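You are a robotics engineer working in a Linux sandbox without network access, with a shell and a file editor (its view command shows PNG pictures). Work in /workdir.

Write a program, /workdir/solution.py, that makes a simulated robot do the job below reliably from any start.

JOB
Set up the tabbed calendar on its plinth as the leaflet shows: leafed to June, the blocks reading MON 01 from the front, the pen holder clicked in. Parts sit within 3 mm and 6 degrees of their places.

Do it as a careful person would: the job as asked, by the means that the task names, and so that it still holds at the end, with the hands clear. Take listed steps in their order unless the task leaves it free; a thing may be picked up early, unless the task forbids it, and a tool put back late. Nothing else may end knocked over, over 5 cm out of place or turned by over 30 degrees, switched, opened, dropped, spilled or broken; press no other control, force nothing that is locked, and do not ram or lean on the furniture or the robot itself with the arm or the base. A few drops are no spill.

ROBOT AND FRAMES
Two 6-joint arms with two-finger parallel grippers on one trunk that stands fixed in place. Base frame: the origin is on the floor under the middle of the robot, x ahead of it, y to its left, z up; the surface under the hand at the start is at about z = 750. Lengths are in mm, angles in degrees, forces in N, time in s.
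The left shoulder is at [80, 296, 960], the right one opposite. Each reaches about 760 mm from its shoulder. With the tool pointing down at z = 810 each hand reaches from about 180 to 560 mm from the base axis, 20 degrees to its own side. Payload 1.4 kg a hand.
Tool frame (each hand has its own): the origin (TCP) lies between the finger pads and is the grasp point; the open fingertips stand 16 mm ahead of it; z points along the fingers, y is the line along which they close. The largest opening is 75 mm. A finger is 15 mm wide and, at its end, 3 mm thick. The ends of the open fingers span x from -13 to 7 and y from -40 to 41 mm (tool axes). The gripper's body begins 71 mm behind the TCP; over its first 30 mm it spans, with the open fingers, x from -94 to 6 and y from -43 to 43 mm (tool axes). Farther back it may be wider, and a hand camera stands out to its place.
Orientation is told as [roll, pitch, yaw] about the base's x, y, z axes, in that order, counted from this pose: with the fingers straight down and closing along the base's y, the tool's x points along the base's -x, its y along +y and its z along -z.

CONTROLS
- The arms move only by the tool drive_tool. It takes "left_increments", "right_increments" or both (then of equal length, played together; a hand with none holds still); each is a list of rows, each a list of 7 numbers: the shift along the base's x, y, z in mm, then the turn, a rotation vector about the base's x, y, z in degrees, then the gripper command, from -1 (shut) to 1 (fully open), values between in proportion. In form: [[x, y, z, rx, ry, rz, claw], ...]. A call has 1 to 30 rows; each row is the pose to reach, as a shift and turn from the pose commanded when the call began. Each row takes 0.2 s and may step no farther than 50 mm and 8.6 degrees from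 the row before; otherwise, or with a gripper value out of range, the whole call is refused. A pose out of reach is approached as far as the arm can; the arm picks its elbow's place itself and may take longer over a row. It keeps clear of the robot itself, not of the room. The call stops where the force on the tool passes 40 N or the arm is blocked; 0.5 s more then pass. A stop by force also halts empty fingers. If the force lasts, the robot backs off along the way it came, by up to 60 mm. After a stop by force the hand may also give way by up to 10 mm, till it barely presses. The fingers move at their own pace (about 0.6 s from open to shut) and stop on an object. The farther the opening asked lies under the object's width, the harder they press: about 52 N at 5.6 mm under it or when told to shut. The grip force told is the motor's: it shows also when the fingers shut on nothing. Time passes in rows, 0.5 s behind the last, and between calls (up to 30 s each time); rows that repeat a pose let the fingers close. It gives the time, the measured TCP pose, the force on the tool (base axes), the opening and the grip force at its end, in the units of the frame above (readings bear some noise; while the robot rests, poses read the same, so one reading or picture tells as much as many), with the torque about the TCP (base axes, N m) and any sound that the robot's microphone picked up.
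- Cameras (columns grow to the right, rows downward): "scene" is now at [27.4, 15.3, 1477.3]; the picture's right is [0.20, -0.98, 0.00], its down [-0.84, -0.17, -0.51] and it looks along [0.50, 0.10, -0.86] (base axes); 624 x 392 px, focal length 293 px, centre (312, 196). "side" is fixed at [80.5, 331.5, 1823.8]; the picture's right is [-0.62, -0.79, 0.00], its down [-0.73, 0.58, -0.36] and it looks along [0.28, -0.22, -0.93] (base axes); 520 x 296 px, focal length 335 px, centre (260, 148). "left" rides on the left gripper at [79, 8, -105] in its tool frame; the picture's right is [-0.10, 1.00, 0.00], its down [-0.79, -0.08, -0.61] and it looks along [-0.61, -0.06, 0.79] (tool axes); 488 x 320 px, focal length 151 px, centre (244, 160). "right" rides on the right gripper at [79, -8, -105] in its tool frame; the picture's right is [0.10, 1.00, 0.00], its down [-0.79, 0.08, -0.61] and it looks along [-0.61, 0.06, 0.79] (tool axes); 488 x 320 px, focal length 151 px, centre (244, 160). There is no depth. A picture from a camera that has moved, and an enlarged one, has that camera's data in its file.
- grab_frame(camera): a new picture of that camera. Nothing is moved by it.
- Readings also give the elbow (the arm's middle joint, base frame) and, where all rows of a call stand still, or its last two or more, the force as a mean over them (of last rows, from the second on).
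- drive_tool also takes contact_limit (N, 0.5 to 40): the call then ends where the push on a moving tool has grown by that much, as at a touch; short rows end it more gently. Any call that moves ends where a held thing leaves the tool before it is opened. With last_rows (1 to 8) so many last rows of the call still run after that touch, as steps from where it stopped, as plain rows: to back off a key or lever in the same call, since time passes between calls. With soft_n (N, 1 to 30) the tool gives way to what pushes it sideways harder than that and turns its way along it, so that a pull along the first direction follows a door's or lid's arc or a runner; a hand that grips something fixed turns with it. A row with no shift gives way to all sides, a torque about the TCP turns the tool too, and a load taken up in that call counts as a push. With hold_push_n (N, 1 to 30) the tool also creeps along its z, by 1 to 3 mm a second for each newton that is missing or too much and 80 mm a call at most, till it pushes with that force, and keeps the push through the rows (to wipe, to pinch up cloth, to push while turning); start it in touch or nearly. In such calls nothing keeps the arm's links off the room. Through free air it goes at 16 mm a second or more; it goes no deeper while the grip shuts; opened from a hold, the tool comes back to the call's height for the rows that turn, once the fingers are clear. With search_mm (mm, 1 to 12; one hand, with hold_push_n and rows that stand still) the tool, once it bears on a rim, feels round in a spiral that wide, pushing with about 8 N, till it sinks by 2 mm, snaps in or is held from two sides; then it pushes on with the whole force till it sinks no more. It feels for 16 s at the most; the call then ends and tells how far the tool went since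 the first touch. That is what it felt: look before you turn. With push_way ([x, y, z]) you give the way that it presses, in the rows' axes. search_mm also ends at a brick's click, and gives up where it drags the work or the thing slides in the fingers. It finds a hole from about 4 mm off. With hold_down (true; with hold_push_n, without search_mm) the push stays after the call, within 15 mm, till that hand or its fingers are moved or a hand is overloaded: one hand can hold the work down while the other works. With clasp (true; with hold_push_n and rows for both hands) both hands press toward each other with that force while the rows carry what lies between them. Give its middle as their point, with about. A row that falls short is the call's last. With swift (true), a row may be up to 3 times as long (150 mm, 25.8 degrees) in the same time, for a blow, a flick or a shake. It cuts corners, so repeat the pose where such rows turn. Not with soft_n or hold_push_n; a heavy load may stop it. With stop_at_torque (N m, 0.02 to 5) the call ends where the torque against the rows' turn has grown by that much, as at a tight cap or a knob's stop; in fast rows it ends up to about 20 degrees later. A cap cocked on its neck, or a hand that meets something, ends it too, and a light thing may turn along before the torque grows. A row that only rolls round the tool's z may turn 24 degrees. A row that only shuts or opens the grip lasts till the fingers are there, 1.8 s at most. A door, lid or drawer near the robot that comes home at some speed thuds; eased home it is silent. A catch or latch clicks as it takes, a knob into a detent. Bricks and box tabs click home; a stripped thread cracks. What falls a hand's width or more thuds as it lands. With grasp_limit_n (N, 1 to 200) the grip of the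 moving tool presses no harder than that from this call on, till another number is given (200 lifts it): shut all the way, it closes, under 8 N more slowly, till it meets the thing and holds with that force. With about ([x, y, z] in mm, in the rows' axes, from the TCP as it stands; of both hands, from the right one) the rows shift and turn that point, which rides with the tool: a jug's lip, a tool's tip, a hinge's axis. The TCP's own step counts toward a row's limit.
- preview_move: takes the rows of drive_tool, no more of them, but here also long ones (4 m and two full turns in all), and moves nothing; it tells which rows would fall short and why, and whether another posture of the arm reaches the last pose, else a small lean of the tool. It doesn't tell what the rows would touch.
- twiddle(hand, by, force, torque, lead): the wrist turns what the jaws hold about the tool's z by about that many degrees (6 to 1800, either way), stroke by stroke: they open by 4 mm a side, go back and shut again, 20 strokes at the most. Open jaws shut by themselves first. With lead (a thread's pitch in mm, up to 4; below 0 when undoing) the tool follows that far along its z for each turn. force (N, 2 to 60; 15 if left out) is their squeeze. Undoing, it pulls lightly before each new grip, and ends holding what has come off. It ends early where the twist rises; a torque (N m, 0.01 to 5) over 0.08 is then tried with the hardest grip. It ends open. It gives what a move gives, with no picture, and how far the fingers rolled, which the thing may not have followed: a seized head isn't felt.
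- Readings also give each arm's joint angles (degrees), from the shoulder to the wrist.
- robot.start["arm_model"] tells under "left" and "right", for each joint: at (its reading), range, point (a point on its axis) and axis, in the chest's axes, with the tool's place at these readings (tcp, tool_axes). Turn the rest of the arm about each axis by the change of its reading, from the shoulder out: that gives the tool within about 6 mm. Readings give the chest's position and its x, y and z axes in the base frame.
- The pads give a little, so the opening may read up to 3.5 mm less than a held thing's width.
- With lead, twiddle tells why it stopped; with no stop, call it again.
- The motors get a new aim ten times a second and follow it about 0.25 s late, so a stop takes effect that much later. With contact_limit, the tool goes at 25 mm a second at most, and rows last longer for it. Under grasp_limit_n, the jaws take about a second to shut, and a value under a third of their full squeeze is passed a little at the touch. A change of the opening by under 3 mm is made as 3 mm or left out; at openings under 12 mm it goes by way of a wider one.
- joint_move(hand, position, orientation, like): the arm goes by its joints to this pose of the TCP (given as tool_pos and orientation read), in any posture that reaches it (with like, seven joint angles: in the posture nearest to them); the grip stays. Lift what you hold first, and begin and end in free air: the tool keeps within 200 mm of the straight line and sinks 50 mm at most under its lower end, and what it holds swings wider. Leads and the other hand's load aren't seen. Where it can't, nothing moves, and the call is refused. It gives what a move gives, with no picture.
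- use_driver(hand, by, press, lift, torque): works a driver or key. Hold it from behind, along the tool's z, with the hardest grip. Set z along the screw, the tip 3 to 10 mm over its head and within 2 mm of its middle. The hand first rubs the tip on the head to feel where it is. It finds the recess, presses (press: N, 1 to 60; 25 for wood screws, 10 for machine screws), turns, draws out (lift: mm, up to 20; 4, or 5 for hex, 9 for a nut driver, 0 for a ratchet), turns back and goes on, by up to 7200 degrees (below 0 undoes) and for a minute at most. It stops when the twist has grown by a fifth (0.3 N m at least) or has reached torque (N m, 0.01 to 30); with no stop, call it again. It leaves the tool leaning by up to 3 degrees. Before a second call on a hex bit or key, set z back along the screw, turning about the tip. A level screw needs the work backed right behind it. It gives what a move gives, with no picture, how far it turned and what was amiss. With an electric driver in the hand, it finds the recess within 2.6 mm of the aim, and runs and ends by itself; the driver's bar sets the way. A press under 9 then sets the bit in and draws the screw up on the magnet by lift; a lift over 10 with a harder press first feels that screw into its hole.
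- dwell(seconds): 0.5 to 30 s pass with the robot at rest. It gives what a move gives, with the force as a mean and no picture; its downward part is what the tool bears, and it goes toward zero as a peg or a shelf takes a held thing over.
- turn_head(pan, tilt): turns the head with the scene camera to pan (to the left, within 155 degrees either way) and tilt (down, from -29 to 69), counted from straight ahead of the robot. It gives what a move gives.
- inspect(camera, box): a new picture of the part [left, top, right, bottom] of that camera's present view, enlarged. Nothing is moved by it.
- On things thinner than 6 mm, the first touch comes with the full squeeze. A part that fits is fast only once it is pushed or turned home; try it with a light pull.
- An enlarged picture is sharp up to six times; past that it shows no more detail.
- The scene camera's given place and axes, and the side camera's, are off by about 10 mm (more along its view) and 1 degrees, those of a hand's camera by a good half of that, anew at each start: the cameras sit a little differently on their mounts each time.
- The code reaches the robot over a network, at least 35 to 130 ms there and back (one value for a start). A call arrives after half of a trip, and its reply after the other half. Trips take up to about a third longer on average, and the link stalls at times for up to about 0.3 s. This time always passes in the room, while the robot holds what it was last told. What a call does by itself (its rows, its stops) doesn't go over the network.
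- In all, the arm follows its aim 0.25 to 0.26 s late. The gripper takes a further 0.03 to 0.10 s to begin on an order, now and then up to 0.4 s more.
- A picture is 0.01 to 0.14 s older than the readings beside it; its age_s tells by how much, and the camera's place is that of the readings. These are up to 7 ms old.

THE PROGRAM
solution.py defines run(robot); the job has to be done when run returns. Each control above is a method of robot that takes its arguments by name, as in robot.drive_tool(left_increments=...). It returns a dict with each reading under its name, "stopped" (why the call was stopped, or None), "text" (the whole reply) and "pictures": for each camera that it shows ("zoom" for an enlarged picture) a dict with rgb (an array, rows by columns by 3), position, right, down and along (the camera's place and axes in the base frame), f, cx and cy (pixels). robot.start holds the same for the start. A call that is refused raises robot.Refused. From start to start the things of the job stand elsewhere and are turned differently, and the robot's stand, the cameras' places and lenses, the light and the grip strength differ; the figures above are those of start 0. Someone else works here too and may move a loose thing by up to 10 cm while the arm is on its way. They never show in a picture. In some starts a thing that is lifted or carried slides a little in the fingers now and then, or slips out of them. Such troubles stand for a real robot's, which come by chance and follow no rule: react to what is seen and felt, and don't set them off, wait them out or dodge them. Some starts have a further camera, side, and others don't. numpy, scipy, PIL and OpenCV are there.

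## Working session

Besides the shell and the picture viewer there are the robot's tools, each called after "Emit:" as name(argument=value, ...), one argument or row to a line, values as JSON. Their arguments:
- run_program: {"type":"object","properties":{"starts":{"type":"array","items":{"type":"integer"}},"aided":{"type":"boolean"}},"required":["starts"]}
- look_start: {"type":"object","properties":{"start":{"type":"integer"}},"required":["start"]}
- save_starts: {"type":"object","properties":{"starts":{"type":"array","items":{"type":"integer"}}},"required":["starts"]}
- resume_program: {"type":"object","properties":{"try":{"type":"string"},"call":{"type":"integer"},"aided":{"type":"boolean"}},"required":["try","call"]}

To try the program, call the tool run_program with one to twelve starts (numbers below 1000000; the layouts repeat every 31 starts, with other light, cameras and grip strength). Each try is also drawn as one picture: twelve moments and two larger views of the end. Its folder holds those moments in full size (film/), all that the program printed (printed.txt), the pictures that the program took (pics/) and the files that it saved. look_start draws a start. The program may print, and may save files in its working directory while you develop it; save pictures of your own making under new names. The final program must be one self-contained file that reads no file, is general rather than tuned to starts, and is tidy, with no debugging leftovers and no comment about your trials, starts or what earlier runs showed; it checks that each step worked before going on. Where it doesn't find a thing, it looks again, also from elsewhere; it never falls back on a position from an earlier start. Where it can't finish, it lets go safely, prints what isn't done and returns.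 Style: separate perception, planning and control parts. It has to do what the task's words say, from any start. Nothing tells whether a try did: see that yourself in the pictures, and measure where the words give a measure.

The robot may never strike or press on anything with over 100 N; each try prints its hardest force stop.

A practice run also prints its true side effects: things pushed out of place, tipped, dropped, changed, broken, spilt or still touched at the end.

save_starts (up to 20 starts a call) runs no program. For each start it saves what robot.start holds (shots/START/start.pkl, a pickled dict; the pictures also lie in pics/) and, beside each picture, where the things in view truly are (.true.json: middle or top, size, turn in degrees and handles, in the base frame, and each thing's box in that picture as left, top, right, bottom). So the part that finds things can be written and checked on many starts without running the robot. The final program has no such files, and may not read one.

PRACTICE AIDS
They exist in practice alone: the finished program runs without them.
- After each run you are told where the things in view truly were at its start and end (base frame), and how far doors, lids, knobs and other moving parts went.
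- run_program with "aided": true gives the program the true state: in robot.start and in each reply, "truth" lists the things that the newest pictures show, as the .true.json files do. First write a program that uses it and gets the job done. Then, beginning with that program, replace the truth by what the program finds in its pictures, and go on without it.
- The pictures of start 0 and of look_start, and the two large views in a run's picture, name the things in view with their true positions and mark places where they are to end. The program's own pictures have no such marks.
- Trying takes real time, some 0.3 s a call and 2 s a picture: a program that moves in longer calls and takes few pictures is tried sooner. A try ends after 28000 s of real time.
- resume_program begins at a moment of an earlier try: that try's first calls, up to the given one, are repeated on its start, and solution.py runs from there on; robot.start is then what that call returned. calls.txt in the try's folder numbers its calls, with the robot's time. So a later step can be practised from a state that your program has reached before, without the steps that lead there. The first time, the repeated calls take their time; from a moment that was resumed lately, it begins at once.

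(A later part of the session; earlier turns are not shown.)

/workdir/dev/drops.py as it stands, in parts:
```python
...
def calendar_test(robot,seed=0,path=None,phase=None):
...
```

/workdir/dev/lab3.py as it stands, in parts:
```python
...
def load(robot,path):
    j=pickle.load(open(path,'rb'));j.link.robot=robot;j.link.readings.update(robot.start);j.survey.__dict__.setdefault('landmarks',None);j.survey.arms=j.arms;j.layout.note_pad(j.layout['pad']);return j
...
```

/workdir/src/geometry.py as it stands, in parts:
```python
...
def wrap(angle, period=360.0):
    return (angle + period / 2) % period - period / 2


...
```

```bash
cd /workdir && cat src/plans.py
```

```text
from room import *
# ======================================================================
# Planning: where things stand, and how the hands take and move them
# ======================================================================


class Layout(Room):
    """The poses of the things on the desk, kept together with the room that they take up."""

    def __init__(self):
        super().__init__()
        self.poses, self.bases = {}, {}

    def __getitem__(self, name):
        return self.poses[name]

    def note(self, name, frame):
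        """Notes a thing's pose; what stands on it moves along."""
        riders = {each: frame @ inverse(self[name]) @ self[each] for each, base in self.bases.items() if base == name}
        self.poses[name] = frame
        self.put(name, frame, *SHAPES[name])
        if name in SEATS:
            self.bases[name] = self.base_under(frame)
        elif name == "calendar" and tilt_of(frame) > 45:
            self.bases[name] = "plinth"
            self.add(name, frame @ BACK_BOARD, BACK_BOARD_BOX)
        elif name == "calendar":
            self.bases[name] = "pad"
        for each, moved in riders.items():
            self.note(each, moved)

    def note_taken(self, name):
        self.remove(name)
        self.bases.pop(name, None)

    def base_under(self, frame):
        for base in {"plinth", "rack"} & self.poses.keys():
            if (np.abs(place_of(inverse(self[base]) @ frame)) < np.subtract(SHAPES[base][0][1], 5))[:2].all():
                return base
        return "pad"

    def socket_of(self, name):
        """The rack or the plinth, if this is a rod that stands in its hole there; else None."""
        base = self.bases.get(name)
        if (name, base) not in SOCKETS:
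            return None
        local = inverse(self[base] @ SOCKETS[name, base][0]) @ self[name]
        return base if length(local[:2, 3]) < 5 and tilt_of(local) < 15 else None

    def on_plinth(self, name):
        """A thing's pose in the plinth's frame."""
        return inverse(self["plinth"]) @ self[name]

    def corners(self, *names):
        """The corners of each box of these things."""
        return [transform(frame, box_corners(-half, half)) for name in names for frame, half in self.groups.get(name, ())]

    def seat(self, name):
        return self["plinth"] @ SEATS[name]

    def note_pad(self, frame):
        """Also closes the desk round the pad: the leaflet behind it, and the odds and ends beside it."""
        self.poses["pad"] = frame
        self.put("desk", frame, ([-1500, -900, -700], [1500, 900, 0]))
        self.put("surroundings", frame, ([-1500, 205, 0], [270, 900, 40]), ([610, -170, 0], [1500, 900, 45]),
                 ([-900, -70, 0], [-650, 900, 325]))
        self.put("leaflet", frame @ offset(0, 175, -5) @ pose(rx(-25)), ([-220, 0, 0], [270, 200, 340]))


def balls_of(name, grip, spacing=20):
    """A thing as balls in the tool frame, when the tool has this pose in the thing's frame."""
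    return moved_balls(inverse(grip), np.concatenate([surface_balls(*box, spacing) for box in SHAPES[name]]))


def tent_balls(grip):
    """The same for the calendar with its back board swung out."""
    return np.r_[balls_of("calendar", grip), moved_balls(inverse(grip) @ BACK_BOARD, surface_balls(*BACK_BOARD_BOX, 20))]


def tip_at(rotation, place):
    return pose(rotation, place - rotation @ FINGERTIP)


FOOT_OPENING = 58.0
FOOT_POSTURES = [(slant, dip) for dip in (30, 35, 39, 43) for slant in (32, 24)]


def foot_grip(slant, dip=0.0):
    """The left hand on the calendar's lower edge, coming so many degrees from its left and from above."""
    return tip_at(rz(25 - slant) @ rx(-dip) @ rz(-25) @ axes_from(Y, -Z), np.array([-80, FOOT + 19, -4.4]))


def foot_approach(slant, dip):
    """From the front, till the lower finger is under the edge that overhangs the riser; then up."""
    under = shifted(foot_grip(slant, dip), [0, -3 - 0.1 * dip, -23.5]) @ offset(y=-FOOT_OPENING / 2)
    steps = ((-45, 60), (-28, 0), (0, 0), (11, 32), (15, 70), (15, 145))
    return [shifted(under, way * rz(-slant) @ Y + up * Z) for way, up in steps]


def ring_grip(x=22.0, y=-2.0, z=-1.0, slant=57.0, lean=35.0):
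    """The right hand on the calendar's rings, coming from the right; x, y and z place its fingertips."""
    return tip_at(rx(lean) @ rz(-slant) @ axes_from(-Y, Z), np.array([x, y, z]))


RING_LOOKS = (ring_grip(20, -50, -3, 15, 85) @ offset(z=-150), ring_grip(125, -60, 85, 50))
RING_APPROACH = (ring_grip(55, 35, 60, 50), ring_grip(38, 40, 20), ring_grip(22, 25))


def foot_overhangs(layout):
    """Whether the calendar lies level, with room for a finger under its lower edge."""
    lying = layout["calendar"]
    finger = np.array([[*transform(lying, [-80, FOOT + 10, -24]), 11]])
    return tilt_of(lying) < 8 and min(layout.gaps(finger, ("calendar",)).values()) > 0


FLAT_OPENING = 26.0
LAYING = offset(y=-12)


def flat_grips():
    """Grips from above on the rings of a calendar that lies flat, with a fingertip on its page."""
    for lean, slant, way in itertools.product((80, 92, 104, 116), (0, -20, 20, -35, 35), (0, 180)):
        low = FLAT_OPENING / 2 * np.sin(np.radians(lean - 90)) + 6 * np.sin(np.radians(abs(slant)))
        yield ring_grip(0, 0, 1.5 + low, slant, lean) @ pose(rz(way))


def plan_relaying(layout, arms):
    """The arm and the grip with which a fallen calendar can be laid back on its riser, or None."""
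    ends = (layout["calendar"], layout["riser"] @ LAYING)
    for arm in arms:
        grip = arm.best(flat_grips(), lambda each: [shifted(end @ each, up * Z) for end in ends for up in (0, 100)],
                        opening=FLAT_OPENING, ignore=("calendar", "riser", "plinth", "desk"), spare=5)
        if grip is not None:
            return arm, grip
    return None


def handover_poses():
    """Poses of the calendar in which the left hand may offer it."""
    for roll, height, y, x, yaw in itertools.product((20, 35), (960, 1000), (50, 0, 100), (460, 420, 380), (-130, -140, -120)):
        yield pose(rz(yaw) @ ry(roll), [x, y, height]) @ offset(y=85)


def leaf_pose(month, posture, angle, beside=0.0):
    """The shut fingers behind a month's tab, in the standing calendar's frame, with its leaf at this angle."""
    side = 1 - 2 * (month % 2)
    yaw, pitch = (np.interp(angle, (5, 80), ends) for ends in zip(*posture))
    rotation = STANDING[:3, :3].T @ axes_from(rz(-side * yaw) @ ry(-side * pitch) @ X * -side, side * Z)
    touch = [np.interp(angle, (0, 50, 90, 166), values)
             for values in ((4.5, 4.5, -22, -23), (0, 5 * side, 5 * side, 0), (-4, -4, -2, -2))]
    tab = rx(-angle) @ [side * (TAB_END - 1 + beside), tab_corners(month)[:, 1].mean(), 2]
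    return pose(rotation, tab - rotation @ touch)


def leaf_stroke(month, posture):
    """The hand's poses for turning one leaf: ready, beside the tab, behind it, over the top and away."""
    behind = np.degrees(10 / tab_corners(month)[:, 1].mean())
    steps = [(22, 45), (behind, 28), *((angle, 0) for angle in np.r_[behind, 4:198:8]), (180, 45)]
    return [leaf_pose(month, posture, *step) for step in steps]


# How far the fingers point back and down: at the tab, and over the top.
LEAF_POSTURES = [((yaw, pitch), (top, 15)) for top in (30, 41, 19, 52) for pitch in (22, 29, 36) for yaw in (35, 45, 25, 15)]


def nudge_touches(way, end):
    """Poses of the shut fingers, in the standing calendar's frame, that touch its front board for a push along way.

    To draw it forward, they reach behind that board at its right end (1) or its left end (-1).
    """
    if way[1] > 0:
        spot, heading, yaws, sides = [0, -150, FRONT_FACE], Y, (0, 15, -15, 30, -30), (1, -1)
    elif way[1] < 0:
        spot, heading, yaws, sides = [end * (HALF_WIDTH - 12), -140, -12], -end * X, (0, 8, -8), [end]
    else:
        spot, heading, yaws, sides = [end * HALF_WIDTH, -122, -1], way, (0, 15, -15, 30, -30), [end]
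    for pitch, yaw, side in itertools.product((25, 35, 45, 55), yaws, sides):
        sine, cosine = np.sin(np.radians(pitch)), np.cos(np.radians(pitch))
        rotation = axes_from(cosine * rz(yaw) @ heading - sine * Z, side * Z)
        yield inverse(STANDING) @ tip_at(rotation, transform(STANDING, spot) - 3 * sine * heading)


def nudge_stroke(touch, way):
    """The hand's poses for such a push: ready, before the touch, and touching."""
    heading = unit((STANDING @ touch)[:3, 2] * [1, 1, 0])
    return [shifted(touch, step @ STANDING[:3, :3]) for step in (40 * Z - 47 * heading - 8 * way, -8 * way, 0 * way)]


def rib_grip(way, lean):
    """A fingertip in each of the plinth's grooves."""
    depth = RECESS_DEPTH - 8 * np.sin(np.radians(abs(lean)))
    return tip_at(ry(lean) @ rz(way) @ TOOL_DOWN, GROOVES.mean(0) * Y - depth * Z)


RIB_GRIPS = [rib_grip(way, lean) for lean in (0, 9, -9, 16, -16) for way in (0, 180)]


def can_set_on(arm, plinth):
    """Whether this arm has the reach to stand the calendar on a plinth in this pose, even if it sags in the fingers."""
    return arm.hand.room_at(shifted(plinth @ SETTING @ ring_grip(y=3, lean=26), 45 * Z)) > 10


def plinth_ways(layout, setter):
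    """Ways to turn the plinth toward the robot and bring it within the setter's reach, as lists of its poses.

    The fuller turns come first. It is turned where it stands if there is room, else drawn from under the
    calendar and turned in the air.
    """
    start, pad = layout["plinth"], layout["pad"]
    body = balls_of("plinth", np.eye(4))
    askew = abs(wrap(yaw_of(start) - yaw_of(pad)))

    def free(frames):
        return all(min(layout.gaps(moved_balls(frame, body), ("plinth", "desk")).values()) > 6 for frame in frames)

    def raised(frame):
        """Up, and toward the robot where nothing stands in the way."""
        rises = ([shifted(frame, share * (62 * Z - back * pad[:3, 1])) for share in (0.1, 0.4, 0.7, 1)] for back in (35, 15, 0))
        return next(filter(free, rises), [None])[-1]

    slides = (shifted(start, right * pad[:3, 0]) for right in range(0, 70, 10))
    slid = next((frame for frame in slides if raised(frame) is not None), None)
    rise = None if slid is None else [shifted(start, 6 * Z), shifted(slid, 6 * Z), raised(slid)]
    for short, y, x, sign in itertools.product((0, 5, 20, 45, 80), (25, 5, -15, -40), (37, 15, 60), (1, -1)):
        end = pad @ pose(rz(sign * short), [x, y, PLINTH_TOP - PAD_TOP])
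        if short < max(askew - 4, 1) and can_set_on(setter, end) and free([end]):
            low = [shifted(nudged(start, share * difference(end, start)), 6 * Z) for share in np.linspace(0, 1, 7)]
            if free(low[1:]):
                yield [*low, end]
            angle, above = wrap(yaw_of(end) - yaw_of(start)), raised(end)
            for whole in (angle, angle - 360 * np.sign(angle)) if rise and above is not None else ():
                turning = [pose(rz(yaw_of(start) + part), transform(pad, [35, min(y - 25, -15), 80])) for part in np.linspace(0, whole, 9)]
                yield [*rise, *turning, above, shifted(end, 6 * Z), end]


def plan_plinth_move(layout, arms):
    """The arm, its grip and the plinth's poses on the way, or None."""
    def suits(arm, grip, frames):
        return arm.merit([frame @ grip for frame in frames], FULL_OPENING, ("plinth",), spare=3, gap=5) >= 1

    start = layout["plinth"]
    holds = [(arm, grip) for grip in RIB_GRIPS for arm in arms if suits(arm, grip, [start, shifted(start, 25 * Z)])]
    return next(((arm, grip, way) for way in plinth_ways(layout, arms[1]) for arm, grip in holds if suits(arm, grip, way[::-1])), None)


# Leafing draws the calendar to the left and to the front, so it is set down a little to the right and behind.
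SETTING = offset(2.6, 0.6) @ STANDING
CALENDAR_FEET = np.array([[x, FOOT, -3] for x in (-70, 70)] + [transform(BACK_BOARD, [0, FOOT - HINGE[1], -3])])
CALENDAR_WAIST = np.array([[x, FOOT / 2, 0] for x in (-50, 50)])


def setting_error(calendar, points):
    """How far (mm) these points of the calendar are from where it is to be set, given its pose in the plinth's frame."""
    return float(np.linalg.norm(transform(calendar, points) - transform(SETTING, points), axis=1).max())


def calendar_miss(calendar):
    """The shift that takes the calendar's middle to its place, given its pose in the plinth's frame."""
    return (transform(STANDING, CALENDAR_WAIST) - transform(calendar, CALENDAR_WAIST)).mean(0) * [1, 1, 0]


def in_grooves(calendar):
    misses = transform(calendar, CALENDAR_FEET) - transform(STANDING, CALENDAR_FEET)
    return bool(((misses > [-7, -6, -5]) & (misses < [7, 6, 3.3])).all())


LOW_THINGS = ("desk", "plinth", "rack", *BLOCK_SIZES)
BLOCK_GRIPS = [tip_at(axes_from(z, y), 1.5 * z) for axis in np.eye(3) for y in (axis, -axis)
               for z in turn(np.outer(range(0, 360, 15), y)) @ np.roll(axis, 1)]
BLOCK_TWISTS = [pose(rx(lean) @ rz(yaw), abs(lean) / 2.5 * Z) for lean in (0, 15, -15) for yaw in (0, 14, -14, 28, -28)]
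BLOCK_STOPS = [pose(lying, 15 * Z) for lying in (np.eye(3), rx(90), rx(-90), ry(90), ry(-90))]
TAKING_SPARE, LEAVING_SPARE = 16.0, 6.0


def hover_for(name):
    return 70.0 if name == "pen" else 45.0


def opening_for(name, grip, spare=0.0):
    return min(float(np.abs(grip[:3, 1]) @ PART_SIZES[name]) + spare, FULL_OPENING)


def grip_merit(pilot, name, frame, grip, spare):
    """As Pilot.merit, for taking or leaving a small part in this pose; an upright hand counts for more."""
    goal = frame @ grip
    tilt = angle_between(goal[:3, 2], -Z)
    if tilt > (52 if name in BLOCK_SIZES else 77) or abs(goal[2, 1]) > 0.45:
        return -9.0
    opening = opening_for(name, grip, spare)
    merit = pilot.merit([goal, shifted(goal, hover_for(name) * Z)], opening, (name, *LOW_THINGS), spare=22, gap=18)
    if merit > 0:
        merit = min(merit, pilot.clearance(pilot.hand.joints_for(goal), opening, (name,)) / 4)
    return merit * (1 - tilt / 200)


class Move:
    """How a small part is taken and where it goes.

    grip is the hand's pose in the part's frame, once the part is turned by twist where it stands:
    a round part is only thought so, a block is turned by the closing fingers. These come to it
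    opened by spare more than its width. The part ends at the pose end in the frame of base, which
    is the plinth or the pad. dips lists the ways in which it can be felt into its seat.
    """

    def __init__(self, name, arm, grip, twist, spare, base, end, dips=()):
        self.name, self.arm, self.grip, self.twist, self.spare = name, arm, grip, twist, spare
        self.base, self.end, self.dips = base, end, list(dips)


def twisted(frame, twist):
    return shifted(twist @ pose(frame), place_of(frame))


def resting_poses(layout, name, stances):
    """Poses in which a part may be put down on the pad for a new grip, in one of these stances after the other."""
    spots = transform(layout["pad"], [[x, y, 0] for x in range(-350, 400, 40) for y in range(-110, 60, 40)])
    radius = 75 if name == "pen" else 62
    free = [spot for spot in spots if min(layout.gaps(np.array([[*spot + 15 * Z, radius]]), (name, "desk")).values()) > 0]
    free.sort(key=lambda spot: length(spot - place_of(layout[name])) + 0.5 * abs(spot[0] - 400))
    for stance, spot, yaw in itertools.product(stances, free[:7:3], range(0, 360, 30)):
        yield pose(rz(yaw), spot) @ stance


def dip_poses(name, end, way):
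    """A part's poses, in the plinth's frame, for feeling it into its seat by drawing it this way.

    It is tilted so that its foremost corner is lowest: over the seat, dipped in, drawn against the walls, and set upright.
    """
    if name in BLOCK_SIZES:
        corner, slope, above = BLOCK_SIZES[name] / 2 * (way - Z), 4.3 / BLOCK_SIZES[name] * way, 0
    else:
        corner, slope, above = PEG_RADIUS * way, 0.26 * way, PEG_LENGTH / 2 + 0.5
    tilted, home = turn(np.degrees(np.cross(Z, slope))), place_of(end) + corner + above * Z
    return [pose(rotation @ end[:3, :3], home + ahead * unit(way) + up * Z - rotation @ corner)
            for rotation, ahead, up in ((tilted, -7, 11), (tilted, -7, 0.5), (tilted, 5, 0), (np.eye(3), 3.5, 0))]


def drawing_way(dip):
    return unit((place_of(dip[2]) - place_of(dip[1])) * [1, 1, 0])


def lowest_height(name, frame):
    if name == "holder":
        return float(frame[2, 3] - PEG_RADIUS * length(frame[:2, 2]))
    return float(transform(frame, box_corners(*SHAPES[name][0]))[:, 2].min())


def plan_dips(layout, arm, name, end, grip):
    """The ways in which a part can be felt into its seat in this grip. The holder is held best across the pads."""
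    across = unit((end @ grip)[:3, 1] * [1, 1, 0])
    across *= -np.sign(across @ [-0.3, 1, 0])
    ways = np.array([[-1, -1, 0], [1, -1, 0], [-1, 1, 0], [1, 1, 0]]) if name in BLOCK_SIZES else [
        rz(angle) @ across for angle in (0, 180, 90, -90)]
    for dip in (dip_poses(name, end, way) for way in ways):
        if all(grip_merit(arm, name, layout["plinth"] @ frame, grip, 0) > 0.2 for frame in dip[1:3]):
            yield dip


def in_a_pocket(frame):
    return any(length(place_of(frame) - place_of(SEATS[name])) < 5 for name in POCKETS)


def plan_block_move(layout, arms, name):
    """A block's next move: into its pocket, or onto the pad where no one grip does for both ends."""
    def usable(frame, holds, spare, least):
        merits = {(arm, k): grip_merit(arm, name, frame, BLOCK_GRIPS[k], spare) for arm, k in holds}
        return {hold: merit for hold, merit in merits.items() if merit > least}

    def shared(first, second):
        return max((hold for hold in first if hold in second), key=lambda hold: min(first[hold], second[hold]), default=None)

    every = list(itertools.product(arms, range(len(BLOCK_GRIPS))))
    seating = usable(layout.seat(name), every, LEAVING_SPARE, 0)
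    seating = {(arm, k): merit for (arm, k), merit in seating.items()
               if any(plan_dips(layout, arm, name, SEATS[name], BLOCK_GRIPS[k]))}
    pocketed = in_a_pocket(layout.on_plinth(name))
    takes = [(twist, TAKING_SPARE + 0.4 * length(rotvec_of(twist))) for twist in (BLOCK_TWISTS[:1] if pocketed else BLOCK_TWISTS)]
    for least, (twist, spare) in itertools.product((0.35, 0.0), [*takes, (np.eye(4), LEAVING_SPARE)]):
        end = {hold: merit for hold, merit in seating.items() if merit > least}
        start = end and usable(twisted(layout[name], twist), every, spare, least)
        if hold := shared(start, end):
            arm, grip = hold[0], BLOCK_GRIPS[hold[1]]
            return Move(name, arm, grip, twist, spare, "plinth", SEATS[name], plan_dips(layout, arm, name, SEATS[name], grip))
        for stop in resting_poses(layout, name, BLOCK_STOPS[:3] if name == "weekday" else BLOCK_STOPS) if start else ():
            hold = shared(start, usable(stop, start, TAKING_SPARE, least))
            if hold and (pocketed or tilt_of(layout[name]) - tilt_of(stop) > 45 or usable(stop, end, TAKING_SPARE, least)):
                return Move(name, hold[0], BLOCK_GRIPS[hold[1]], twist, spare, "pad", inverse(layout["pad"]) @ stop)
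    return None


def has_fallen(name, frame):
    return name in ROD_SIZES and tilt_of(frame) > 45


def upright_rod_grips(name):
    turns = [ry(tilt) @ TOOL_DOWN for tilt in (0, -8, -15, -22, -30, -37, -45, 15, 30, 45)]
    return [pose(each, {"holder": 33, "pen": 92}[name] * Z - each @ [-4, 0, 4]) for each in turns]


def fallen_rod_grips(name):
    """Grips whose fingertips stop just short of what the rod lies on. The holder is also taken by its ends."""
    heights, depth = {"holder": ((33, 45), 7.5), "pen": ((85, 115, 45), 3.0)}[name]
    grips = [tip_at(ry(side * tilt) @ TOOL_DOWN, height * Z - side * (depth - 8 * abs(np.cos(np.radians(tilt)))) * X)
             for height in heights for tilt in (50, 60, 75, 90, 110, 130) for side in (-1, 1)]
    return grips + [tip_at(axes_from(X, side * Z), 28 * Z + depth * X) for side in (-1, 1) if name == "holder"]


def plan_rod_move(layout, arms, name):
    """The next move of the holder or the pen. An upright hand sees and holds them best.

    A fallen holder is stood up on the pad first. Where no one grip does for both ends, a rod is laid down anew.
    """
    def usable(frame, holds, least=0.0):
        """For each hold that will do, its best twists with their merits."""
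        twists = [pose(turn(angle * frame[:3, 2])) for angle in range(0, 360, 15)]
        merits = {(arm, k): np.array([grip_merit(arm, name, twisted(frame, twist), grips[k], spare) for twist in twists])
                  for arm, k in holds}
        return {hold: [(twists[i], each[i]) for i in np.argsort(-each)[:6] if each[i] > least]
                for hold, each in merits.items() if each.max() > least}

    def moves_to(base, frame):
        options = []
        for (arm, k), ends in usable(frame, start).items():
            twist, first = start[arm, k][0]
            for last, second in ends:
                move = Move(name, arm, grips[k], twist, spare, base, inverse(layout[base]) @ twisted(frame, last))
                options.append((min(first, second, 0.4) + tilt_of(move.end @ move.grip) / 150, move))
        return [move for _, move in sorted(options, key=lambda each: -each[0])]

    fallen = has_fallen(name, layout[name])
    grips, spare = (fallen_rod_grips(name), 13) if fallen else (upright_rod_grips(name), 24)
    every = list(itertools.product(arms, range(len(grips))))
    start = usable(layout[name], every)
    stand = next(resting_poses(layout, name, [np.eye(4)]), None) if fallen and name == "holder" else None
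    base, goal = ("plinth", layout.seat(name)) if stand is None else ("pad", stand)
    for move in moves_to(base, goal):
        plugged = (name, base) == ("holder", "plinth")
        move.dips = list(plan_dips(layout, move.arm, name, move.end, move.grip)) if plugged else []
        if move.dips or not plugged:
            return move
    ends = usable(goal, every, 0.25) if fallen and start else {}
    stops = [(max(each[0][1] for each in found.values()), stop) for stop in resting_poses(layout, name, STANCES[name][:1])
             if (found := usable(stop, ends))]
    return next((move for _, stop in sorted(stops, key=lambda each: -each[0]) for move in moves_to("pad", stop)), None)


def plan_bedding(layout, arms):
    """An arm, and the pose in the holder's frame in which its shut fingertips lie across the rim; or None."""
    for arm in arms:
        touches = (pose(rz(yaw)) @ tip_at(TOOL_DOWN, RIM) for yaw in range(0, 360, 20))
        touch = arm.best(touches, lambda each: [shifted(layout["holder"] @ each, up * Z) for up in (0, 40)],
                         opening=0, ignore=("holder",), spare=25)
        if touch is not None and arm.hand.room_at(layout["holder"] @ touch) > 14:
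            return arm, touch
    return None


def bedding_forces(touch):
    """The forces on the rim, in the holder's frame. Their line circles the collar's middle, but never leaves the collar."""
    line = unit(PEG_LENGTH * Z - transform(touch, FINGERTIP))
    rocking = [26 * line + rz(angle) @ X * (3 - angle / 400) for angle in range(0, 720, 90)]
    return [12 * line, 20 * line, 26 * line, *rocking, 26 * line, 12 * line, 0 * line]


def sits_in_seat(name, frame):
    """Whether a part, given in the plinth's frame, is where it belongs. The pen leans as it will."""
    shift, angle = {"holder": (5, 3.5), "pen": (6, 9)}.get(name, (3.2, 6.5))
    turned = length(rotvec_of(frame)) if name in BLOCK_SIZES else tilt_of(frame)
    return length(place_of(frame) - place_of(SEATS[name])) < shift and turned < angle
```

```bash
cd /workdir && cat > rc <<'EOF'
#!/bin/bash
# rc RUN CALL ... : resume calendar test
cp /workdir/dev/wrap.py /workdir/solution.py
l=""; while [ -n "$1" ]; do l="$l'/workdir/runs/$1/state_$2.pkl',"; shift 2; done
echo "import drops
def run(robot): drops.calendar_test(robot,-1,min([$l],key=lambda p:abs(pickle.load(open(p,'rb')).link.readings['clock']-robot.start['clock'])))" >> /workdir/solution.py
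EOF
chmod +x rc; ./rc 093_start104 75 093_start96 75 093_start107 135; cat solution.py; ls runs/092_start103/state* runs/092_start99/state*
```

```text
import sys; sys.path.insert(0,'/workdir/dev')
from lab3 import *
import drops
def run(robot): drops.calendar_test(robot,-1,min(['/workdir/runs/093_start104/state_75.pkl','/workdir/runs/093_start96/state_75.pkl','/workdir/runs/093_start107/state_135.pkl',],key=lambda p:abs(pickle.load(open(p,'rb')).link.readings['clock']-robot.start['clock'])))
runs/092_start103/state_124.pkl
runs/092_start103/state_125.pkl
runs/092_start103/state_137.pkl
runs/092_start103/state_149.pkl
runs/092_start103/state_159.pkl
runs/092_start103/state_170.pkl
runs/092_start103/state_186.pkl
runs/092_start103/state_187.pkl
runs/092_start103/state_189.pkl
runs/092_start103/state_2.pkl
runs/092_start103/state_224.pkl
runs/092_start103/state_226.pkl
runs/092_start103/state_265.pkl
runs/092_start103/state_267.pkl
runs/092_start103/state_285.pkl
runs/092_start103/state_288.pkl
runs/092_start103/state_291.pkl
runs/092_start103/state_294.pkl
runs/092_start103/state_297.pkl
runs/092_start103/state_300.pkl
runs/092_start103/state_303.pkl
runs/092_start103/state_306.pkl
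runs/092_start103/state_349.pkl
runs/092_start103/state_377.pkl
runs/092_start103/state_380.pkl
runs/092_start103/state_416.pkl
runs/092_start103/state_417.pkl
runs/092_start103/state_418.pkl
runs/092_start103/state_420.pkl
runs/092_start103/state_422.pkl
runs/092_start103/state_424.pkl
runs/092_start103/state_427.pkl
runs/092_start103/state_430.pkl
runs/092_start103/state_433.pkl
runs/092_start103/state_436.pkl
runs/092_start103/state_47.pkl
runs/092_start103/state_48.pkl
runs/092_start99/state_123.pkl
runs/092_start99/state_124.pkl
runs/092_start99/state_136.pkl
runs/092_start99/state_149.pkl
runs/092_start99/state_159.pkl
runs/092_start99/state_170.pkl
runs/092_start99/state_182.pkl
runs/092_start99/state_183.pkl
runs/092_start99/state_2.pkl
runs/092_start99/state_205.pkl
runs/092_start99/state_222.pkl
runs/092_start99/state_238.pkl
runs/092_start99/state_253.pkl
runs/092_start99/state_255.pkl
runs/092_start99/state_257.pkl
runs/092_start99/state_259.pkl
runs/092_start99/state_261.pkl
runs/092_start99/state_296.pkl
runs/092_start99/state_298.pkl
runs/092_start99/state_334.pkl
runs/092_start99/state_336.pkl
runs/092_start99/state_371.pkl
runs/092_start99/state_374.pkl
runs/092_start99/state_423.pkl
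runs/092_start99/state_453.pkl
runs/092_start99/state_456.pkl
runs/092_start99/state_47.pkl
runs/092_start99/state_48.pkl
runs/092_start99/state_491.pkl
runs/092_start99/state_492.pkl
runs/092_start99/state_493.pkl
runs/092_start99/state_495.pkl
runs/092_start99/state_497.pkl
runs/092_start99/state_499.pkl
runs/092_start99/state_501.pkl
runs/092_start99/state_503.pkl
runs/092_start99/state_506.pkl
runs/092_start99/state_509.pkl
```

Emit:
resume_program(
  try="093_start104",
  call=75,
  aided=true,
)

```text
start 104: the program crashed; ended at 91 s after 0 calls; force stops 0; side effects: none; picture: runs/094_start104/film.png
truly, at the start (base frame, mm): calendar plinth middle [466.0, 62.0, 764.0], turned -90.0 degrees; date cube middle [283.0, -119.0, 770.0], turned 106.0 degrees; tabbed calendar middle [433.0, 400.0, 794.0], turned -90.0 degrees; weekday block middle [391.0, -213.0, 770.0], turned 173.0 degrees; date cube middle [347.0, -278.0, 770.0], turned 63.0 degrees; desk pen middle [537.0, -230.0, 827.0], turned -90.0 degrees; pen holder middle [538.0, -172.0, 807.0], turned -90.0 degrees; desk pad middle [438.0, 100.0, 752.0], turned -90.0 degrees; pen middle [400.0, -605.0, 755.0], turned 5.0 degrees; pen middle [440.0, -560.0, 755.0], turned -10.0 degrees; highlighter middle [420.0, -655.0, 759.0], turned -4.0 degrees; back board middle [422.0, 400.0, 792.0], turned to -0.0 degrees (shut 0.0, open 28.0); tabbed january leaf middle [442.0, 398.0, 798.0], turned to -0.0 degrees (shut 0.0, open 329.0); tabbed march leaf middle [443.0, 398.0, 798.0], turned to -0.0 degrees (shut 0.0, open 329.0); tabbed may leaf middle [443.0, 398.0, 797.0], turned to -0.0 degrees (shut 0.0, open 329.0); tabbed july leaf middle [443.0, 398.0, 797.0], turned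 to -0.0 degrees (shut 0.0, open 329.0)
truly, at the end (base frame, mm): calendar plinth middle [466.0, 62.0, 764.0], turned -90.0 degrees; date cube middle [283.0, -119.0, 770.0], turned 106.0 degrees; tabbed calendar middle [468.0, 366.0, 794.0], turned -88.0 degrees; weekday block middle [391.0, -213.0, 770.0], turned 173.0 degrees; date cube middle [347.0, -278.0, 770.0], turned 63.0 degrees; desk pen middle [537.0, -230.0, 827.0], turned -90.0 degrees; pen holder middle [538.0, -172.0, 807.0], turned -90.0 degrees; pen middle [400.0, -605.0, 755.0], turned 5.0 degrees; memo block middle [462.0, 400.0, 773.0], turned -90.0 degrees; pen middle [440.0, -560.0, 755.0], turned -10.0 degrees; back board middle [457.0, 366.0, 792.0], turned to -0.0 degrees (shut 0.0, open 28.0); tabbed february leaf middle [477.0, 368.0, 798.0], turned to -0.0 degrees (shut 0.0, open 329.0); tabbed april leaf middle [477.0, 368.0, 798.0], turned to -0.0 degrees (shut 0.0, open 329.0); tabbed june leaf middle [477.0, 368.0, 797.0], turned to -0.0 degrees (shut 0.0, open 329.0); tabbed january leaf middle [477.0, 364.0, 798.0], turned to -0.0 degrees (shut 0.0, open 329.0); tabbed august leaf middle [478.0, 368.0, 797.0], turned to -0.0 degrees (shut 0.0, open 329.0)
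truly, parts that move: back board turns from 0 (shut) to 28 (open) degrees: -0 at the start, -0 to -0 on the way, -0 at the end; tabbed january leaf turns from 0 (shut) to 329 (open) degrees: -0 at the start, -0 to -0 on the way, -0 at the end; tabbed march leaf turns from 0 (shut) to 329 (open) degrees: -0 at the start, -0 to -0 on the way, -0 at the end; tabbed may leaf turns from 0 (shut) to 329 (open) degrees: -0 at the start, -0 to -0 on the way, -0 at the end; tabbed july leaf turns from 0 (shut) to 329 (open) degrees: -0 at the start, -0 to -0 on the way, -0 at the end; tabbed february leaf turns from 0 (shut) to 329 (open) degrees: -0 at the start, -0 to -0 on the way, -0 at the end; tabbed april leaf turns from 0 (shut) to 329 (open) degrees: -0 at the start, -0 to -0 on the way, -0 at the end; tabbed june leaf turns from 0 (shut) to 329 (open) degrees: -0 at the start, -0 to -0 on the way, -0 at the end
Traceback (most recent call last):
  File "solution.py", line 4, in run
    def run(robot): drops.calendar_test(robot,-1,min(['/workdir/runs/093_start104/state_75.pkl','/workdir/runs/093_start96/state_75.pkl','/workdir/runs/093_start107/state_135.pkl',],key=lambda p:abs(pickle.load(open(p,'rb')).link.readings['clock']-robot.start['clock'])))
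                    ~~~~~~~~~~~~~~~~~~~^^^^^^^^^^^^^^^^^^^^^^^^^^^^^^^^^^^^^^^^^^^^^^^^^^^^^^^^^^^^^^^^^^^^^^^^^^^^^^^^^^^^^^^^^^^^^^^^^^^^^^^^^^^^^^^^^^^^^^^^^^^^^^^^^^^^^^^^^^^^^^^^^^^^^^^^^^^^^^^^^^^^^^^^^^^^^^^^^^^^^^^^^^^^^^^^^^^^^^^^^^^^^^^^^^^^^^^^^^^^^^^^^^^^^^^^
  File "/workdir/dev/drops.py", line 41, in calendar_test
    rng=np.random.default_rng([seed,int(abs(place_of(j.layout['pad'])[1]))])
  File "numpy/random/_generator.pyx", line 5082, in numpy.random._generator.default_rng
  File "numpy/random/_pcg64.pyx", line 123, in numpy.random._pcg64.PCG64.__init__
  File "numpy/random/bit_generator.pyx", line 535, in numpy.random.bit_generator.BitGenerator.__init__
  File "numpy/random/bit_generator.pyx", line 315, in numpy.random.bit_generator.SeedSequence.__init__
  File "numpy/random/bit_generator.pyx", line 389, in numpy.random.bit_generator.SeedSequence.get_assembled_entropy
  File "numpy/random/bit_generator.pyx", line 148, in numpy.random.bit_generator._coerce_to_uint32_array
  File "numpy/random/bit_generator.pyx", line 140, in numpy.random.bit_generator._coerce_to_uint32_array
  File "numpy/random/bit_generator.pyx", line 70, in numpy.random.bit_generator._int_to_uint32_array
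ValueError: expected non-negative integer
```

```bash
cd /workdir && sed -i 's/default_rng(\[seed,int(abs(place_of/default_rng([abs(seed),int(abs(place_of/' dev/drops.py
```

```text
(no output)
```

Emit:
resume_program(
  try="093_start104",
  call=75,
  aided=true,
)

```text
start 104: the program ran to its end; ended at 200 s after 88 calls; force stops 0; side effects: none; picture: runs/095_start104/film.png
truly, at the start (base frame, mm): calendar plinth middle [466.0, 62.0, 764.0], turned -90.0 degrees; date cube middle [283.0, -119.0, 770.0], turned 106.0 degrees; tabbed calendar middle [433.0, 400.0, 794.0], turned -90.0 degrees; weekday block middle [391.0, -213.0, 770.0], turned 173.0 degrees; date cube middle [347.0, -278.0, 770.0], turned 63.0 degrees; desk pen middle [537.0, -230.0, 827.0], turned -90.0 degrees; pen holder middle [538.0, -172.0, 807.0], turned -90.0 degrees; desk pad middle [438.0, 100.0, 752.0], turned -90.0 degrees; pen middle [400.0, -605.0, 755.0], turned 5.0 degrees; pen middle [440.0, -560.0, 755.0], turned -10.0 degrees; highlighter middle [420.0, -655.0, 759.0], turned -4.0 degrees; back board middle [422.0, 400.0, 792.0], turned to -0.0 degrees (shut 0.0, open 28.0); tabbed january leaf middle [442.0, 398.0, 798.0], turned to -0.0 degrees (shut 0.0, open 329.0); tabbed march leaf middle [443.0, 398.0, 798.0], turned to -0.0 degrees (shut 0.0, open 329.0); tabbed may leaf middle [443.0, 398.0, 797.0], turned to -0.0 degrees (shut 0.0, open 329.0); tabbed july leaf middle [443.0, 398.0, 797.0], turned to -0.0 degrees (shut 0.0, open 329.0)
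truly, at the end (base frame, mm): calendar plinth middle [466.0, 62.0, 764.0], turned -90.0 degrees; date cube middle [283.0, -119.0, 770.0], turned 106.0 degrees; tabbed calendar middle [468.0, 366.0, 794.0], turned -88.0 degrees; weekday block middle [391.0, -213.0, 770.0], turned 173.0 degrees; date cube middle [347.0, -278.0, 770.0], turned 63.0 degrees; desk pen middle [537.0, -230.0, 827.0], turned -90.0 degrees; pen holder middle [538.0, -172.0, 807.0], turned -90.0 degrees; memo block middle [462.0, 400.0, 773.0], turned -90.0 degrees; back board middle [457.0, 366.0, 792.0], turned to -0.0 degrees (shut 0.0, open 28.0); pen middle [400.0, -605.0, 755.0], turned 5.0 degrees; tabbed february leaf middle [477.0, 368.0, 798.0], turned to -0.0 degrees (shut 0.0, open 329.0); tabbed april leaf middle [477.0, 368.0, 798.0], turned to -0.0 degrees (shut 0.0, open 329.0); tabbed june leaf middle [477.0, 368.0, 797.0], turned to -0.0 degrees (shut 0.0, open 329.0); tabbed january leaf middle [477.0, 364.0, 798.0], turned to -0.0 degrees (shut 0.0, open 329.0); tabbed august leaf middle [478.0, 368.0, 797.0], turned to -0.0 degrees (shut 0.0, open 329.0); tabbed march leaf middle [477.0, 364.0, 798.0], turned to -0.0 degrees (shut 0.0, open 329.0)
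truly, parts that move: back board turns from 0 (shut) to 28 (open) degrees: -0 at the start, -0 to -0 on the way, -0 at the end; tabbed january leaf turns from 0 (shut) to 329 (open) degrees: -0 at the start, -0 to -0 on the way, -0 at the end; tabbed march leaf turns from 0 (shut) to 329 (open) degrees: -0 at the start, -0 to -0 on the way, -0 at the end; tabbed may leaf turns from 0 (shut) to 329 (open) degrees: -0 at the start, -0 to -0 on the way, -0 at the end; tabbed july leaf turns from 0 (shut) to 329 (open) degrees: -0 at the start, -0 to -0 on the way, -0 at the end; tabbed february leaf turns from 0 (shut) to 329 (open) degrees: -0 at the start, -0 to -0 on the way, -0 at the end; tabbed april leaf turns from 0 (shut) to 329 (open) degrees: -0 at the start, -0 to -0 on the way, -0 at the end; tabbed june leaf turns from 0 (shut) to 329 (open) degrees: -0 at the start, -0 to -0 on the way, -0 at the end
Trouble: the calendar is not where it was.
Trouble: the calendar is not where it was.
Trouble: the calendar is not where it was.
Trouble: the calendar is not where it was.
Trouble: the calendar is not where it was.
Trouble: the calendar is not where it was.
False
```

Emit:
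resume_program(
  try="093_start96",
  call=75,
  aided=true,
)

```text
start 96: the program ran to its end; ended at 221 s after 113 calls; force stops 0; side effects: none; picture: runs/096_start96/film.png
truly, at the start (base frame, mm): calendar plinth middle [510.0, 42.0, 764.0], turned -90.0 degrees; date cube middle [654.0, -266.0, 768.0], turned 10.0 degrees; tabbed calendar middle [480.0, 379.0, 794.0], turned -90.0 degrees; weekday block middle [396.0, -213.0, 770.0], turned -174.0 degrees; date cube middle [467.0, -317.0, 770.0], turned -122.0 degrees; desk pen middle [579.0, -251.0, 827.0], turned -90.0 degrees; pen holder middle [580.0, -193.0, 807.0], turned -90.0 degrees; desk pad middle [482.0, 79.0, 752.0], turned -90.0 degrees; back board middle [468.0, 379.0, 792.0], turned to -0.0 degrees (shut 0.0, open 28.0); tabbed january leaf middle [488.0, 377.0, 798.0], turned to -0.0 degrees (shut 0.0, open 329.0); tabbed march leaf middle [489.0, 377.0, 798.0], turned to -0.0 degrees (shut 0.0, open 329.0); tabbed may leaf middle [489.0, 377.0, 797.0], turned to -0.0 degrees (shut 0.0, open 329.0); tabbed july leaf middle [489.0, 377.0, 797.0], turned to -0.0 degrees (shut 0.0, open 329.0); tabbed september leaf middle [490.0, 377.0, 796.0], turned to -0.0 degrees (shut 0.0, open 329.0); tabbed november leaf middle [490.0, 377.0, 796.0], turned to -0.0 degrees (shut 0.0, open 329.0); tabbed february leaf middle [488.0, 381.0, 798.0], turned to -0.0 degrees (shut 0.0, open 329.0)
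truly, at the end (base frame, mm): calendar plinth middle [510.0, 42.0, 764.0], turned -90.0 degrees; date cube middle [654.0, -266.0, 768.0], turned 10.0 degrees; tabbed calendar middle [518.0, 244.0, 788.0], turned -83.0 degrees; weekday block middle [396.0, -213.0, 770.0], turned -174.0 degrees; date cube middle [467.0, -317.0, 770.0], turned -122.0 degrees; desk pen middle [579.0, -251.0, 827.0], turned -90.0 degrees; pen holder middle [580.0, -193.0, 807.0], turned -90.0 degrees; memo block middle [507.0, 379.0, 773.0], turned -91.0 degrees; pen middle [450.0, -655.0, 755.0], turned 5.0 degrees; pen middle [490.0, -610.0, 755.0], turned -10.0 degrees; highlighter middle [470.0, -705.0, 759.0], turned -4.0 degrees; back board middle [507.0, 242.0, 786.0], turned to -0.0 degrees (shut 0.0, open 28.0); tabbed february leaf middle [526.0, 246.0, 792.0], turned to -0.0 degrees (shut 0.0, open 329.0); tabbed april leaf middle [527.0, 246.0, 791.0], turned to -0.0 degrees (shut 0.0, open 329.0); tabbed june leaf middle [527.0, 246.0, 791.0], turned to -0.0 degrees (shut 0.0, open 329.0); tabbed august leaf middle [527.0, 247.0, 790.0], turned to -0.0 degrees (shut 0.0, open 329.0)
truly, parts that move: back board turns from 0 (shut) to 28 (open) degrees: -0 at the start, -0 to -0 on the way, -0 at the end; tabbed january leaf turns from 0 (shut) to 329 (open) degrees: -0 at the start, -0 to -0 on the way, -0 at the end; tabbed march leaf turns from 0 (shut) to 329 (open) degrees: -0 at the start, -0 to -0 on the way, -0 at the end; tabbed may leaf turns from 0 (shut) to 329 (open) degrees: -0 at the start, -0 to -0 on the way, -0 at the end; tabbed july leaf turns from 0 (shut) to 329 (open) degrees: -0 at the start, -0 to -0 on the way, -0 at the end; tabbed september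 leaf turns from 0 (shut) to 329 (open) degrees: -0 at the start, -0 to -0 on the way, -0 at the end; tabbed november leaf turns from 0 (shut) to 329 (open) degrees: -0 at the start, -0 to -0 on the way, -0 at the end; tabbed february leaf turns from 0 (shut) to 329 (open) degrees: -0 at the start, -0 to -0 on the way, -0 at the end
Trouble: the left hand missed the calendar's rings.
Trouble: the left hand missed the calendar's rings.
Trouble: the left hand missed the calendar's rings.
Trouble: the left hand missed the calendar's rings.
Trouble: the left hand missed the calendar's rings.
Trouble: the left hand missed the calendar's rings.
False
```

Emit:
resume_program(
  try="093_start107",
  call=135,
  aided=true,
)

```text
start 107: the program ran to its end; ended at 327 s after 130 calls; force stops 0; side effects: none; picture: runs/097_start107/film.png
truly, at the start (base frame, mm): calendar plinth middle [512.0, 116.0, 764.0], turned -90.0 degrees; date cube middle [352.0, 155.0, 770.0], turned 13.0 degrees; tabbed calendar middle [482.0, 454.0, 794.0], turned -90.0 degrees; weekday block middle [412.0, -156.0, 770.0], turned -82.0 degrees; date cube middle [362.0, -175.0, 770.0], turned 99.0 degrees; desk pen middle [581.0, -177.0, 827.0], turned -90.0 degrees; pen holder middle [582.0, -119.0, 807.0], turned -90.0 degrees; desk pad middle [484.0, 154.0, 752.0], turned -90.0 degrees; pen middle [450.0, -555.0, 755.0], turned 5.0 degrees; pen middle [490.0, -510.0, 755.0], turned -10.0 degrees; highlighter middle [470.0, -605.0, 759.0], turned -4.0 degrees; back board middle [471.0, 454.0, 792.0], turned to -0.0 degrees (shut 0.0, open 28.0); tabbed january leaf middle [491.0, 452.0, 798.0], turned to -0.0 degrees (shut 0.0, open 329.0); tabbed march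 leaf middle [491.0, 452.0, 798.0], turned to -0.0 degrees (shut 0.0, open 329.0); tabbed may leaf middle [492.0, 452.0, 797.0], turned to -0.0 degrees (shut 0.0, open 329.0); tabbed july leaf middle [492.0, 452.0, 797.0], turned to -0.0 degrees (shut 0.0, open 329.0)
truly, at the end (base frame, mm): calendar plinth middle [504.0, 88.0, 764.0], turned -90.0 degrees; date cube middle [352.0, 155.0, 770.0], turned 13.0 degrees; tabbed calendar middle [521.0, -11.0, 778.0], turned -144.0 degrees; weekday block middle [412.0, -156.0, 770.0], turned -82.0 degrees; date cube middle [362.0, -175.0, 770.0], turned 99.0 degrees; desk pen middle [581.0, -178.0, 827.0], turned -91.0 degrees; pen holder middle [583.0, -120.0, 807.0], turned -91.0 degrees; pen middle [450.0, -555.0, 755.0], turned 5.0 degrees; memo block middle [511.0, 453.0, 773.0], turned -91.0 degrees; pen middle [490.0, -510.0, 755.0], turned -10.0 degrees; highlighter middle [470.0, -605.0, 759.0], turned -4.0 degrees; pad of post slips middle [420.0, -750.0, 754.0], turned -86.0 degrees
truly, parts that move: back board turns from 0 (shut) to 28 (open) degrees: -0 at the start, -0 to -0 on the way, -0 at the end; tabbed january leaf turns from 0 (shut) to 329 (open) degrees: -0 at the start, -0 to -0 on the way, -0 at the end; tabbed march leaf turns from 0 (shut) to 329 (open) degrees: -0 at the start, -0 to -0 on the way, -0 at the end; tabbed may leaf turns from 0 (shut) to 329 (open) degrees: -0 at the start, -0 to -0 on the way, -0 at the end; tabbed july leaf turns from 0 (shut) to 329 (open) degrees: -0 at the start, -0 to -0 on the way, -0 at the end; tabbed february leaf turns from 0 (shut) to 329 (open) degrees: -0 at the start, -0 to -0 on the way, -0 at the end; tabbed april leaf turns from 0 (shut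) to 329 (open) degrees: -0 at the start, -0 to -0 on the way, -0 at the end; tabbed june leaf turns from 0 (shut) to 329 (open) degrees: -0 at the start, -0 to -0 on the way, -0 at the end
Trouble: the left hand missed the calendar's rings.
Trouble: the left hand missed the calendar's rings.
Trouble: the left hand missed the calendar's rings.
Trouble: the left hand missed the calendar's rings.
Trouble: the left hand missed the calendar's rings.
Trouble: the left hand missed the calendar's rings.
False
```

```bash
cd /workdir && for r in 095 096 097; do grep -E '^##|HALT' runs/$r*/log.txt | cut -c1-200; echo; done
```

```text
## calendar_stands False  call 2 t 90.8 
## TROUBLE stand_calendar the calendar is not where it was call 10 t 102.9 [58.0, 75.2]
## calendar_stands False  call 18 t 112.5 
## TROUBLE stand_calendar the calendar is not where it was call 24 t 121.5 [58.0, 75.2]
## calendar_stands False  call 32 t 130.2 
## TROUBLE stand_calendar the calendar is not where it was call 38 t 138.7 [58.0, 75.2]
## calendar_stands False  call 46 t 147.8 
## TROUBLE stand_calendar the calendar is not where it was call 52 t 156.4 [58.0, 75.2]
## calendar_stands False  call 60 t 165.6 
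## TROUBLE stand_calendar the calendar is not where it was call 66 t 174.3 [58.0, 75.2]
## calendar_stands False  call 74 t 183.0 
## TROUBLE stand_calendar the calendar is not where it was call 80 t 191.4 [58.0, 75.2]
## calendar_stands False  call 88 t 200.2 

## calendar_stands False  call 2 t 91.1 
## TROUBLE stand_calendar the left hand missed the calendar's rings call 14 t 108.1 [0.0, 75.1]
## calendar_stands False  call 22 t 114.6 
## TROUBLE stand_calendar the left hand missed the calendar's rings call 32 t 129.0 [0.0, 75.1]
## calendar_stands False  call 40 t 135.4 
## TROUBLE stand_calendar the left hand missed the calendar's rings call 51 t 151.1 [0.0, 75.1]
## calendar_stands False  call 59 t 157.4 
## TROUBLE stand_calendar the left hand missed the calendar's rings call 69 t 172.0 [0.0, 75.1]
## calendar_stands False  call 77 t 178.5 
## TROUBLE stand_calendar the left hand missed the calendar's rings call 86 t 192.6 [0.0, 75.1]
## calendar_stands False  call 94 t 198.9 
## TROUBLE stand_calendar the left hand missed the calendar's rings call 105 t 214.3 [0.0, 75.1]
## calendar_stands False  call 113 t 220.7 

## calendar_stands False  call 2 t 163.0 
## TROUBLE stand_calendar the left hand missed the calendar's rings call 13 t 180.8 [0.0, 0.0]
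## calendar_stands False  call 22 t 189.3 
## TROUBLE stand_calendar the left hand missed the calendar's rings call 37 t 210.2 [0.0, 0.0]
## calendar_stands False  call 46 t 218.8 
## TROUBLE stand_calendar the left hand missed the calendar's rings call 58 t 237.0 [0.0, 0.0]
## calendar_stands False  call 67 t 245.6 
## TROUBLE stand_calendar the left hand missed the calendar's rings call 76 t 261.5 [0.0, 0.0]
## calendar_stands False  call 85 t 270.3 
## TROUBLE stand_calendar the left hand missed the calendar's rings call 100 t 290.9 [0.0, 0.0]
## calendar_stands False  call 109 t 299.4 
## TROUBLE stand_calendar the left hand missed the calendar's rings call 121 t 317.9 [0.0, 0.0]
## calendar_stands False  call 130 t 326.5 
```

```bash
cd /workdir && cat tr; ./tr 096 3 15 | cut -c1-220; ./tr 097 3 14 | cut -c1-220; head -12 runs/095*/log.txt; head -12 runs/096*/log.txt; ls runs/096*/
```

```text
#!/bin/bash
# tr RUN from to
awk -v a=$2 -v b=$3 '{ if ($1 ~ /^[0-9]+$/) { if ($1>b) exit; p=($1>=a) } if (p) print }' /workdir/runs/$1/trace.txt | sed -E 's#/send2##; s/ +/ /g; s/\[ /[/g' | cut -c1-170
 [1] find_by_print 0.82 201 [-0.   0.4  0.8  0.  -0.2  0.1] wk 0.78
## calendar_stands False  call 2 t 90.8 
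 [2] sight_large_plinth 0.51 137 [-27.5   8.8  -0.3  -0.    0.2  -0.6] wk 0.04
 [3] sight_large_plinth 0.66 179 [-0.6 -1.9 -0.3  0.   0.2 -0.5] wk 0.43
 [4] lift_calendar 0.96 218 [-18.3 -22.9  11.8   2.2  -0.5  -0.7] wk 0.94
 [5] lift_calendar 0.05 10 [-0.8 -2.3 -3.2  1.6  0.9 -0.7] wk 0.03
## TROUBLE stand_calendar the calendar is not where it was call 10 t 102.9 [58.0, 75.2]
 [8] find_by_print 0.82 201 [-0.7 -0.2  1.7 -0.1 -0.3 -0.1] wk 0.78
## calendar_stands False  call 18 t 112.5 
 [9] sight_large_plinth 0.65 176 [-0.  -0.1 -0.3  0.   0.2 -0. ] wk 0.41
 [10] lift_calendar 0.93 201 [-18.1 -24.   11.7   2.2  -0.5  -0.8] wk 0.9
 [11] lift_calendar 0.07 13 [-0.3  0.1 -6.   2.1  1.4 -0.8] wk 0.02
 [1] find_by_print 0.83 203 [-1.3  0.2  3.  -0.5 -0.6 -0.5] wk 0.79
## calendar_stands False  call 2 t 91.1 
 [2] lay_on_riser 0.9 134 [-2.1 -0.2  1.2  0.2 -0.5 -0.5] wk 0.84
## TROUBLE stand_calendar the left hand missed the calendar's rings call 14 t 108.1 [0.0, 75.1]
 [5] find_by_print 0.83 203 [-1.5  0.6  2.6 -0.3 -0.4 -0.3] wk 0.78
## calendar_stands False  call 22 t 114.6 
 [6] lay_on_riser 0.9 134 [-2.7 -0.2  0.5  0.2 -0.4 -0.5] wk 0.84
## TROUBLE stand_calendar the left hand missed the calendar's rings call 32 t 129.0 [0.0, 75.1]
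 [9] find_by_print 0.84 204 [-0.1  1.1  0.6 -0.1 -0.3 -0.2] wk 0.78
## calendar_stands False  call 40 t 135.4 
 [10] lay_on_riser 0.89 134 [-2.   0.3  1.   0.2 -0.4 -0.4] wk 0.82
## TROUBLE stand_calendar the left hand missed the calendar's rings call 51 t 151.1 [0.0, 75.1]
calls.txt
dbg_003_trouble_left.jpg
dbg_004_trouble_head.jpg
dbg_007_trouble_left.jpg
dbg_008_trouble_head.jpg
dbg_011_trouble_left.jpg
dbg_012_trouble_head.jpg
dbg_015_trouble_left.jpg
dbg_016_trouble_head.jpg
dbg_019_trouble_left.jpg
dbg_020_trouble_head.jpg
dbg_023_trouble_left.jpg
dbg_024_trouble_head.jpg
film
film.png
joints.txt
log.txt
pics
printed.txt
solution.py
state_113.pkl
state_2.pkl
state_22.pkl
state_40.pkl
state_59.pkl
state_77.pkl
state_94.pkl
trace.txt
view_003.pkl
view_004.pkl
view_007.pkl
view_008.pkl
view_011.pkl
view_012.pkl
view_015.pkl
view_016.pkl
view_019.pkl
view_020.pkl
view_023.pkl
view_024.pklawk: fatal: cannot open file `/workdir/runs/096/trace.txt' for reading: No such file or directory
awk: fatal: cannot open file `/workdir/runs/097/trace.txt' for reading: No such file or directory
```

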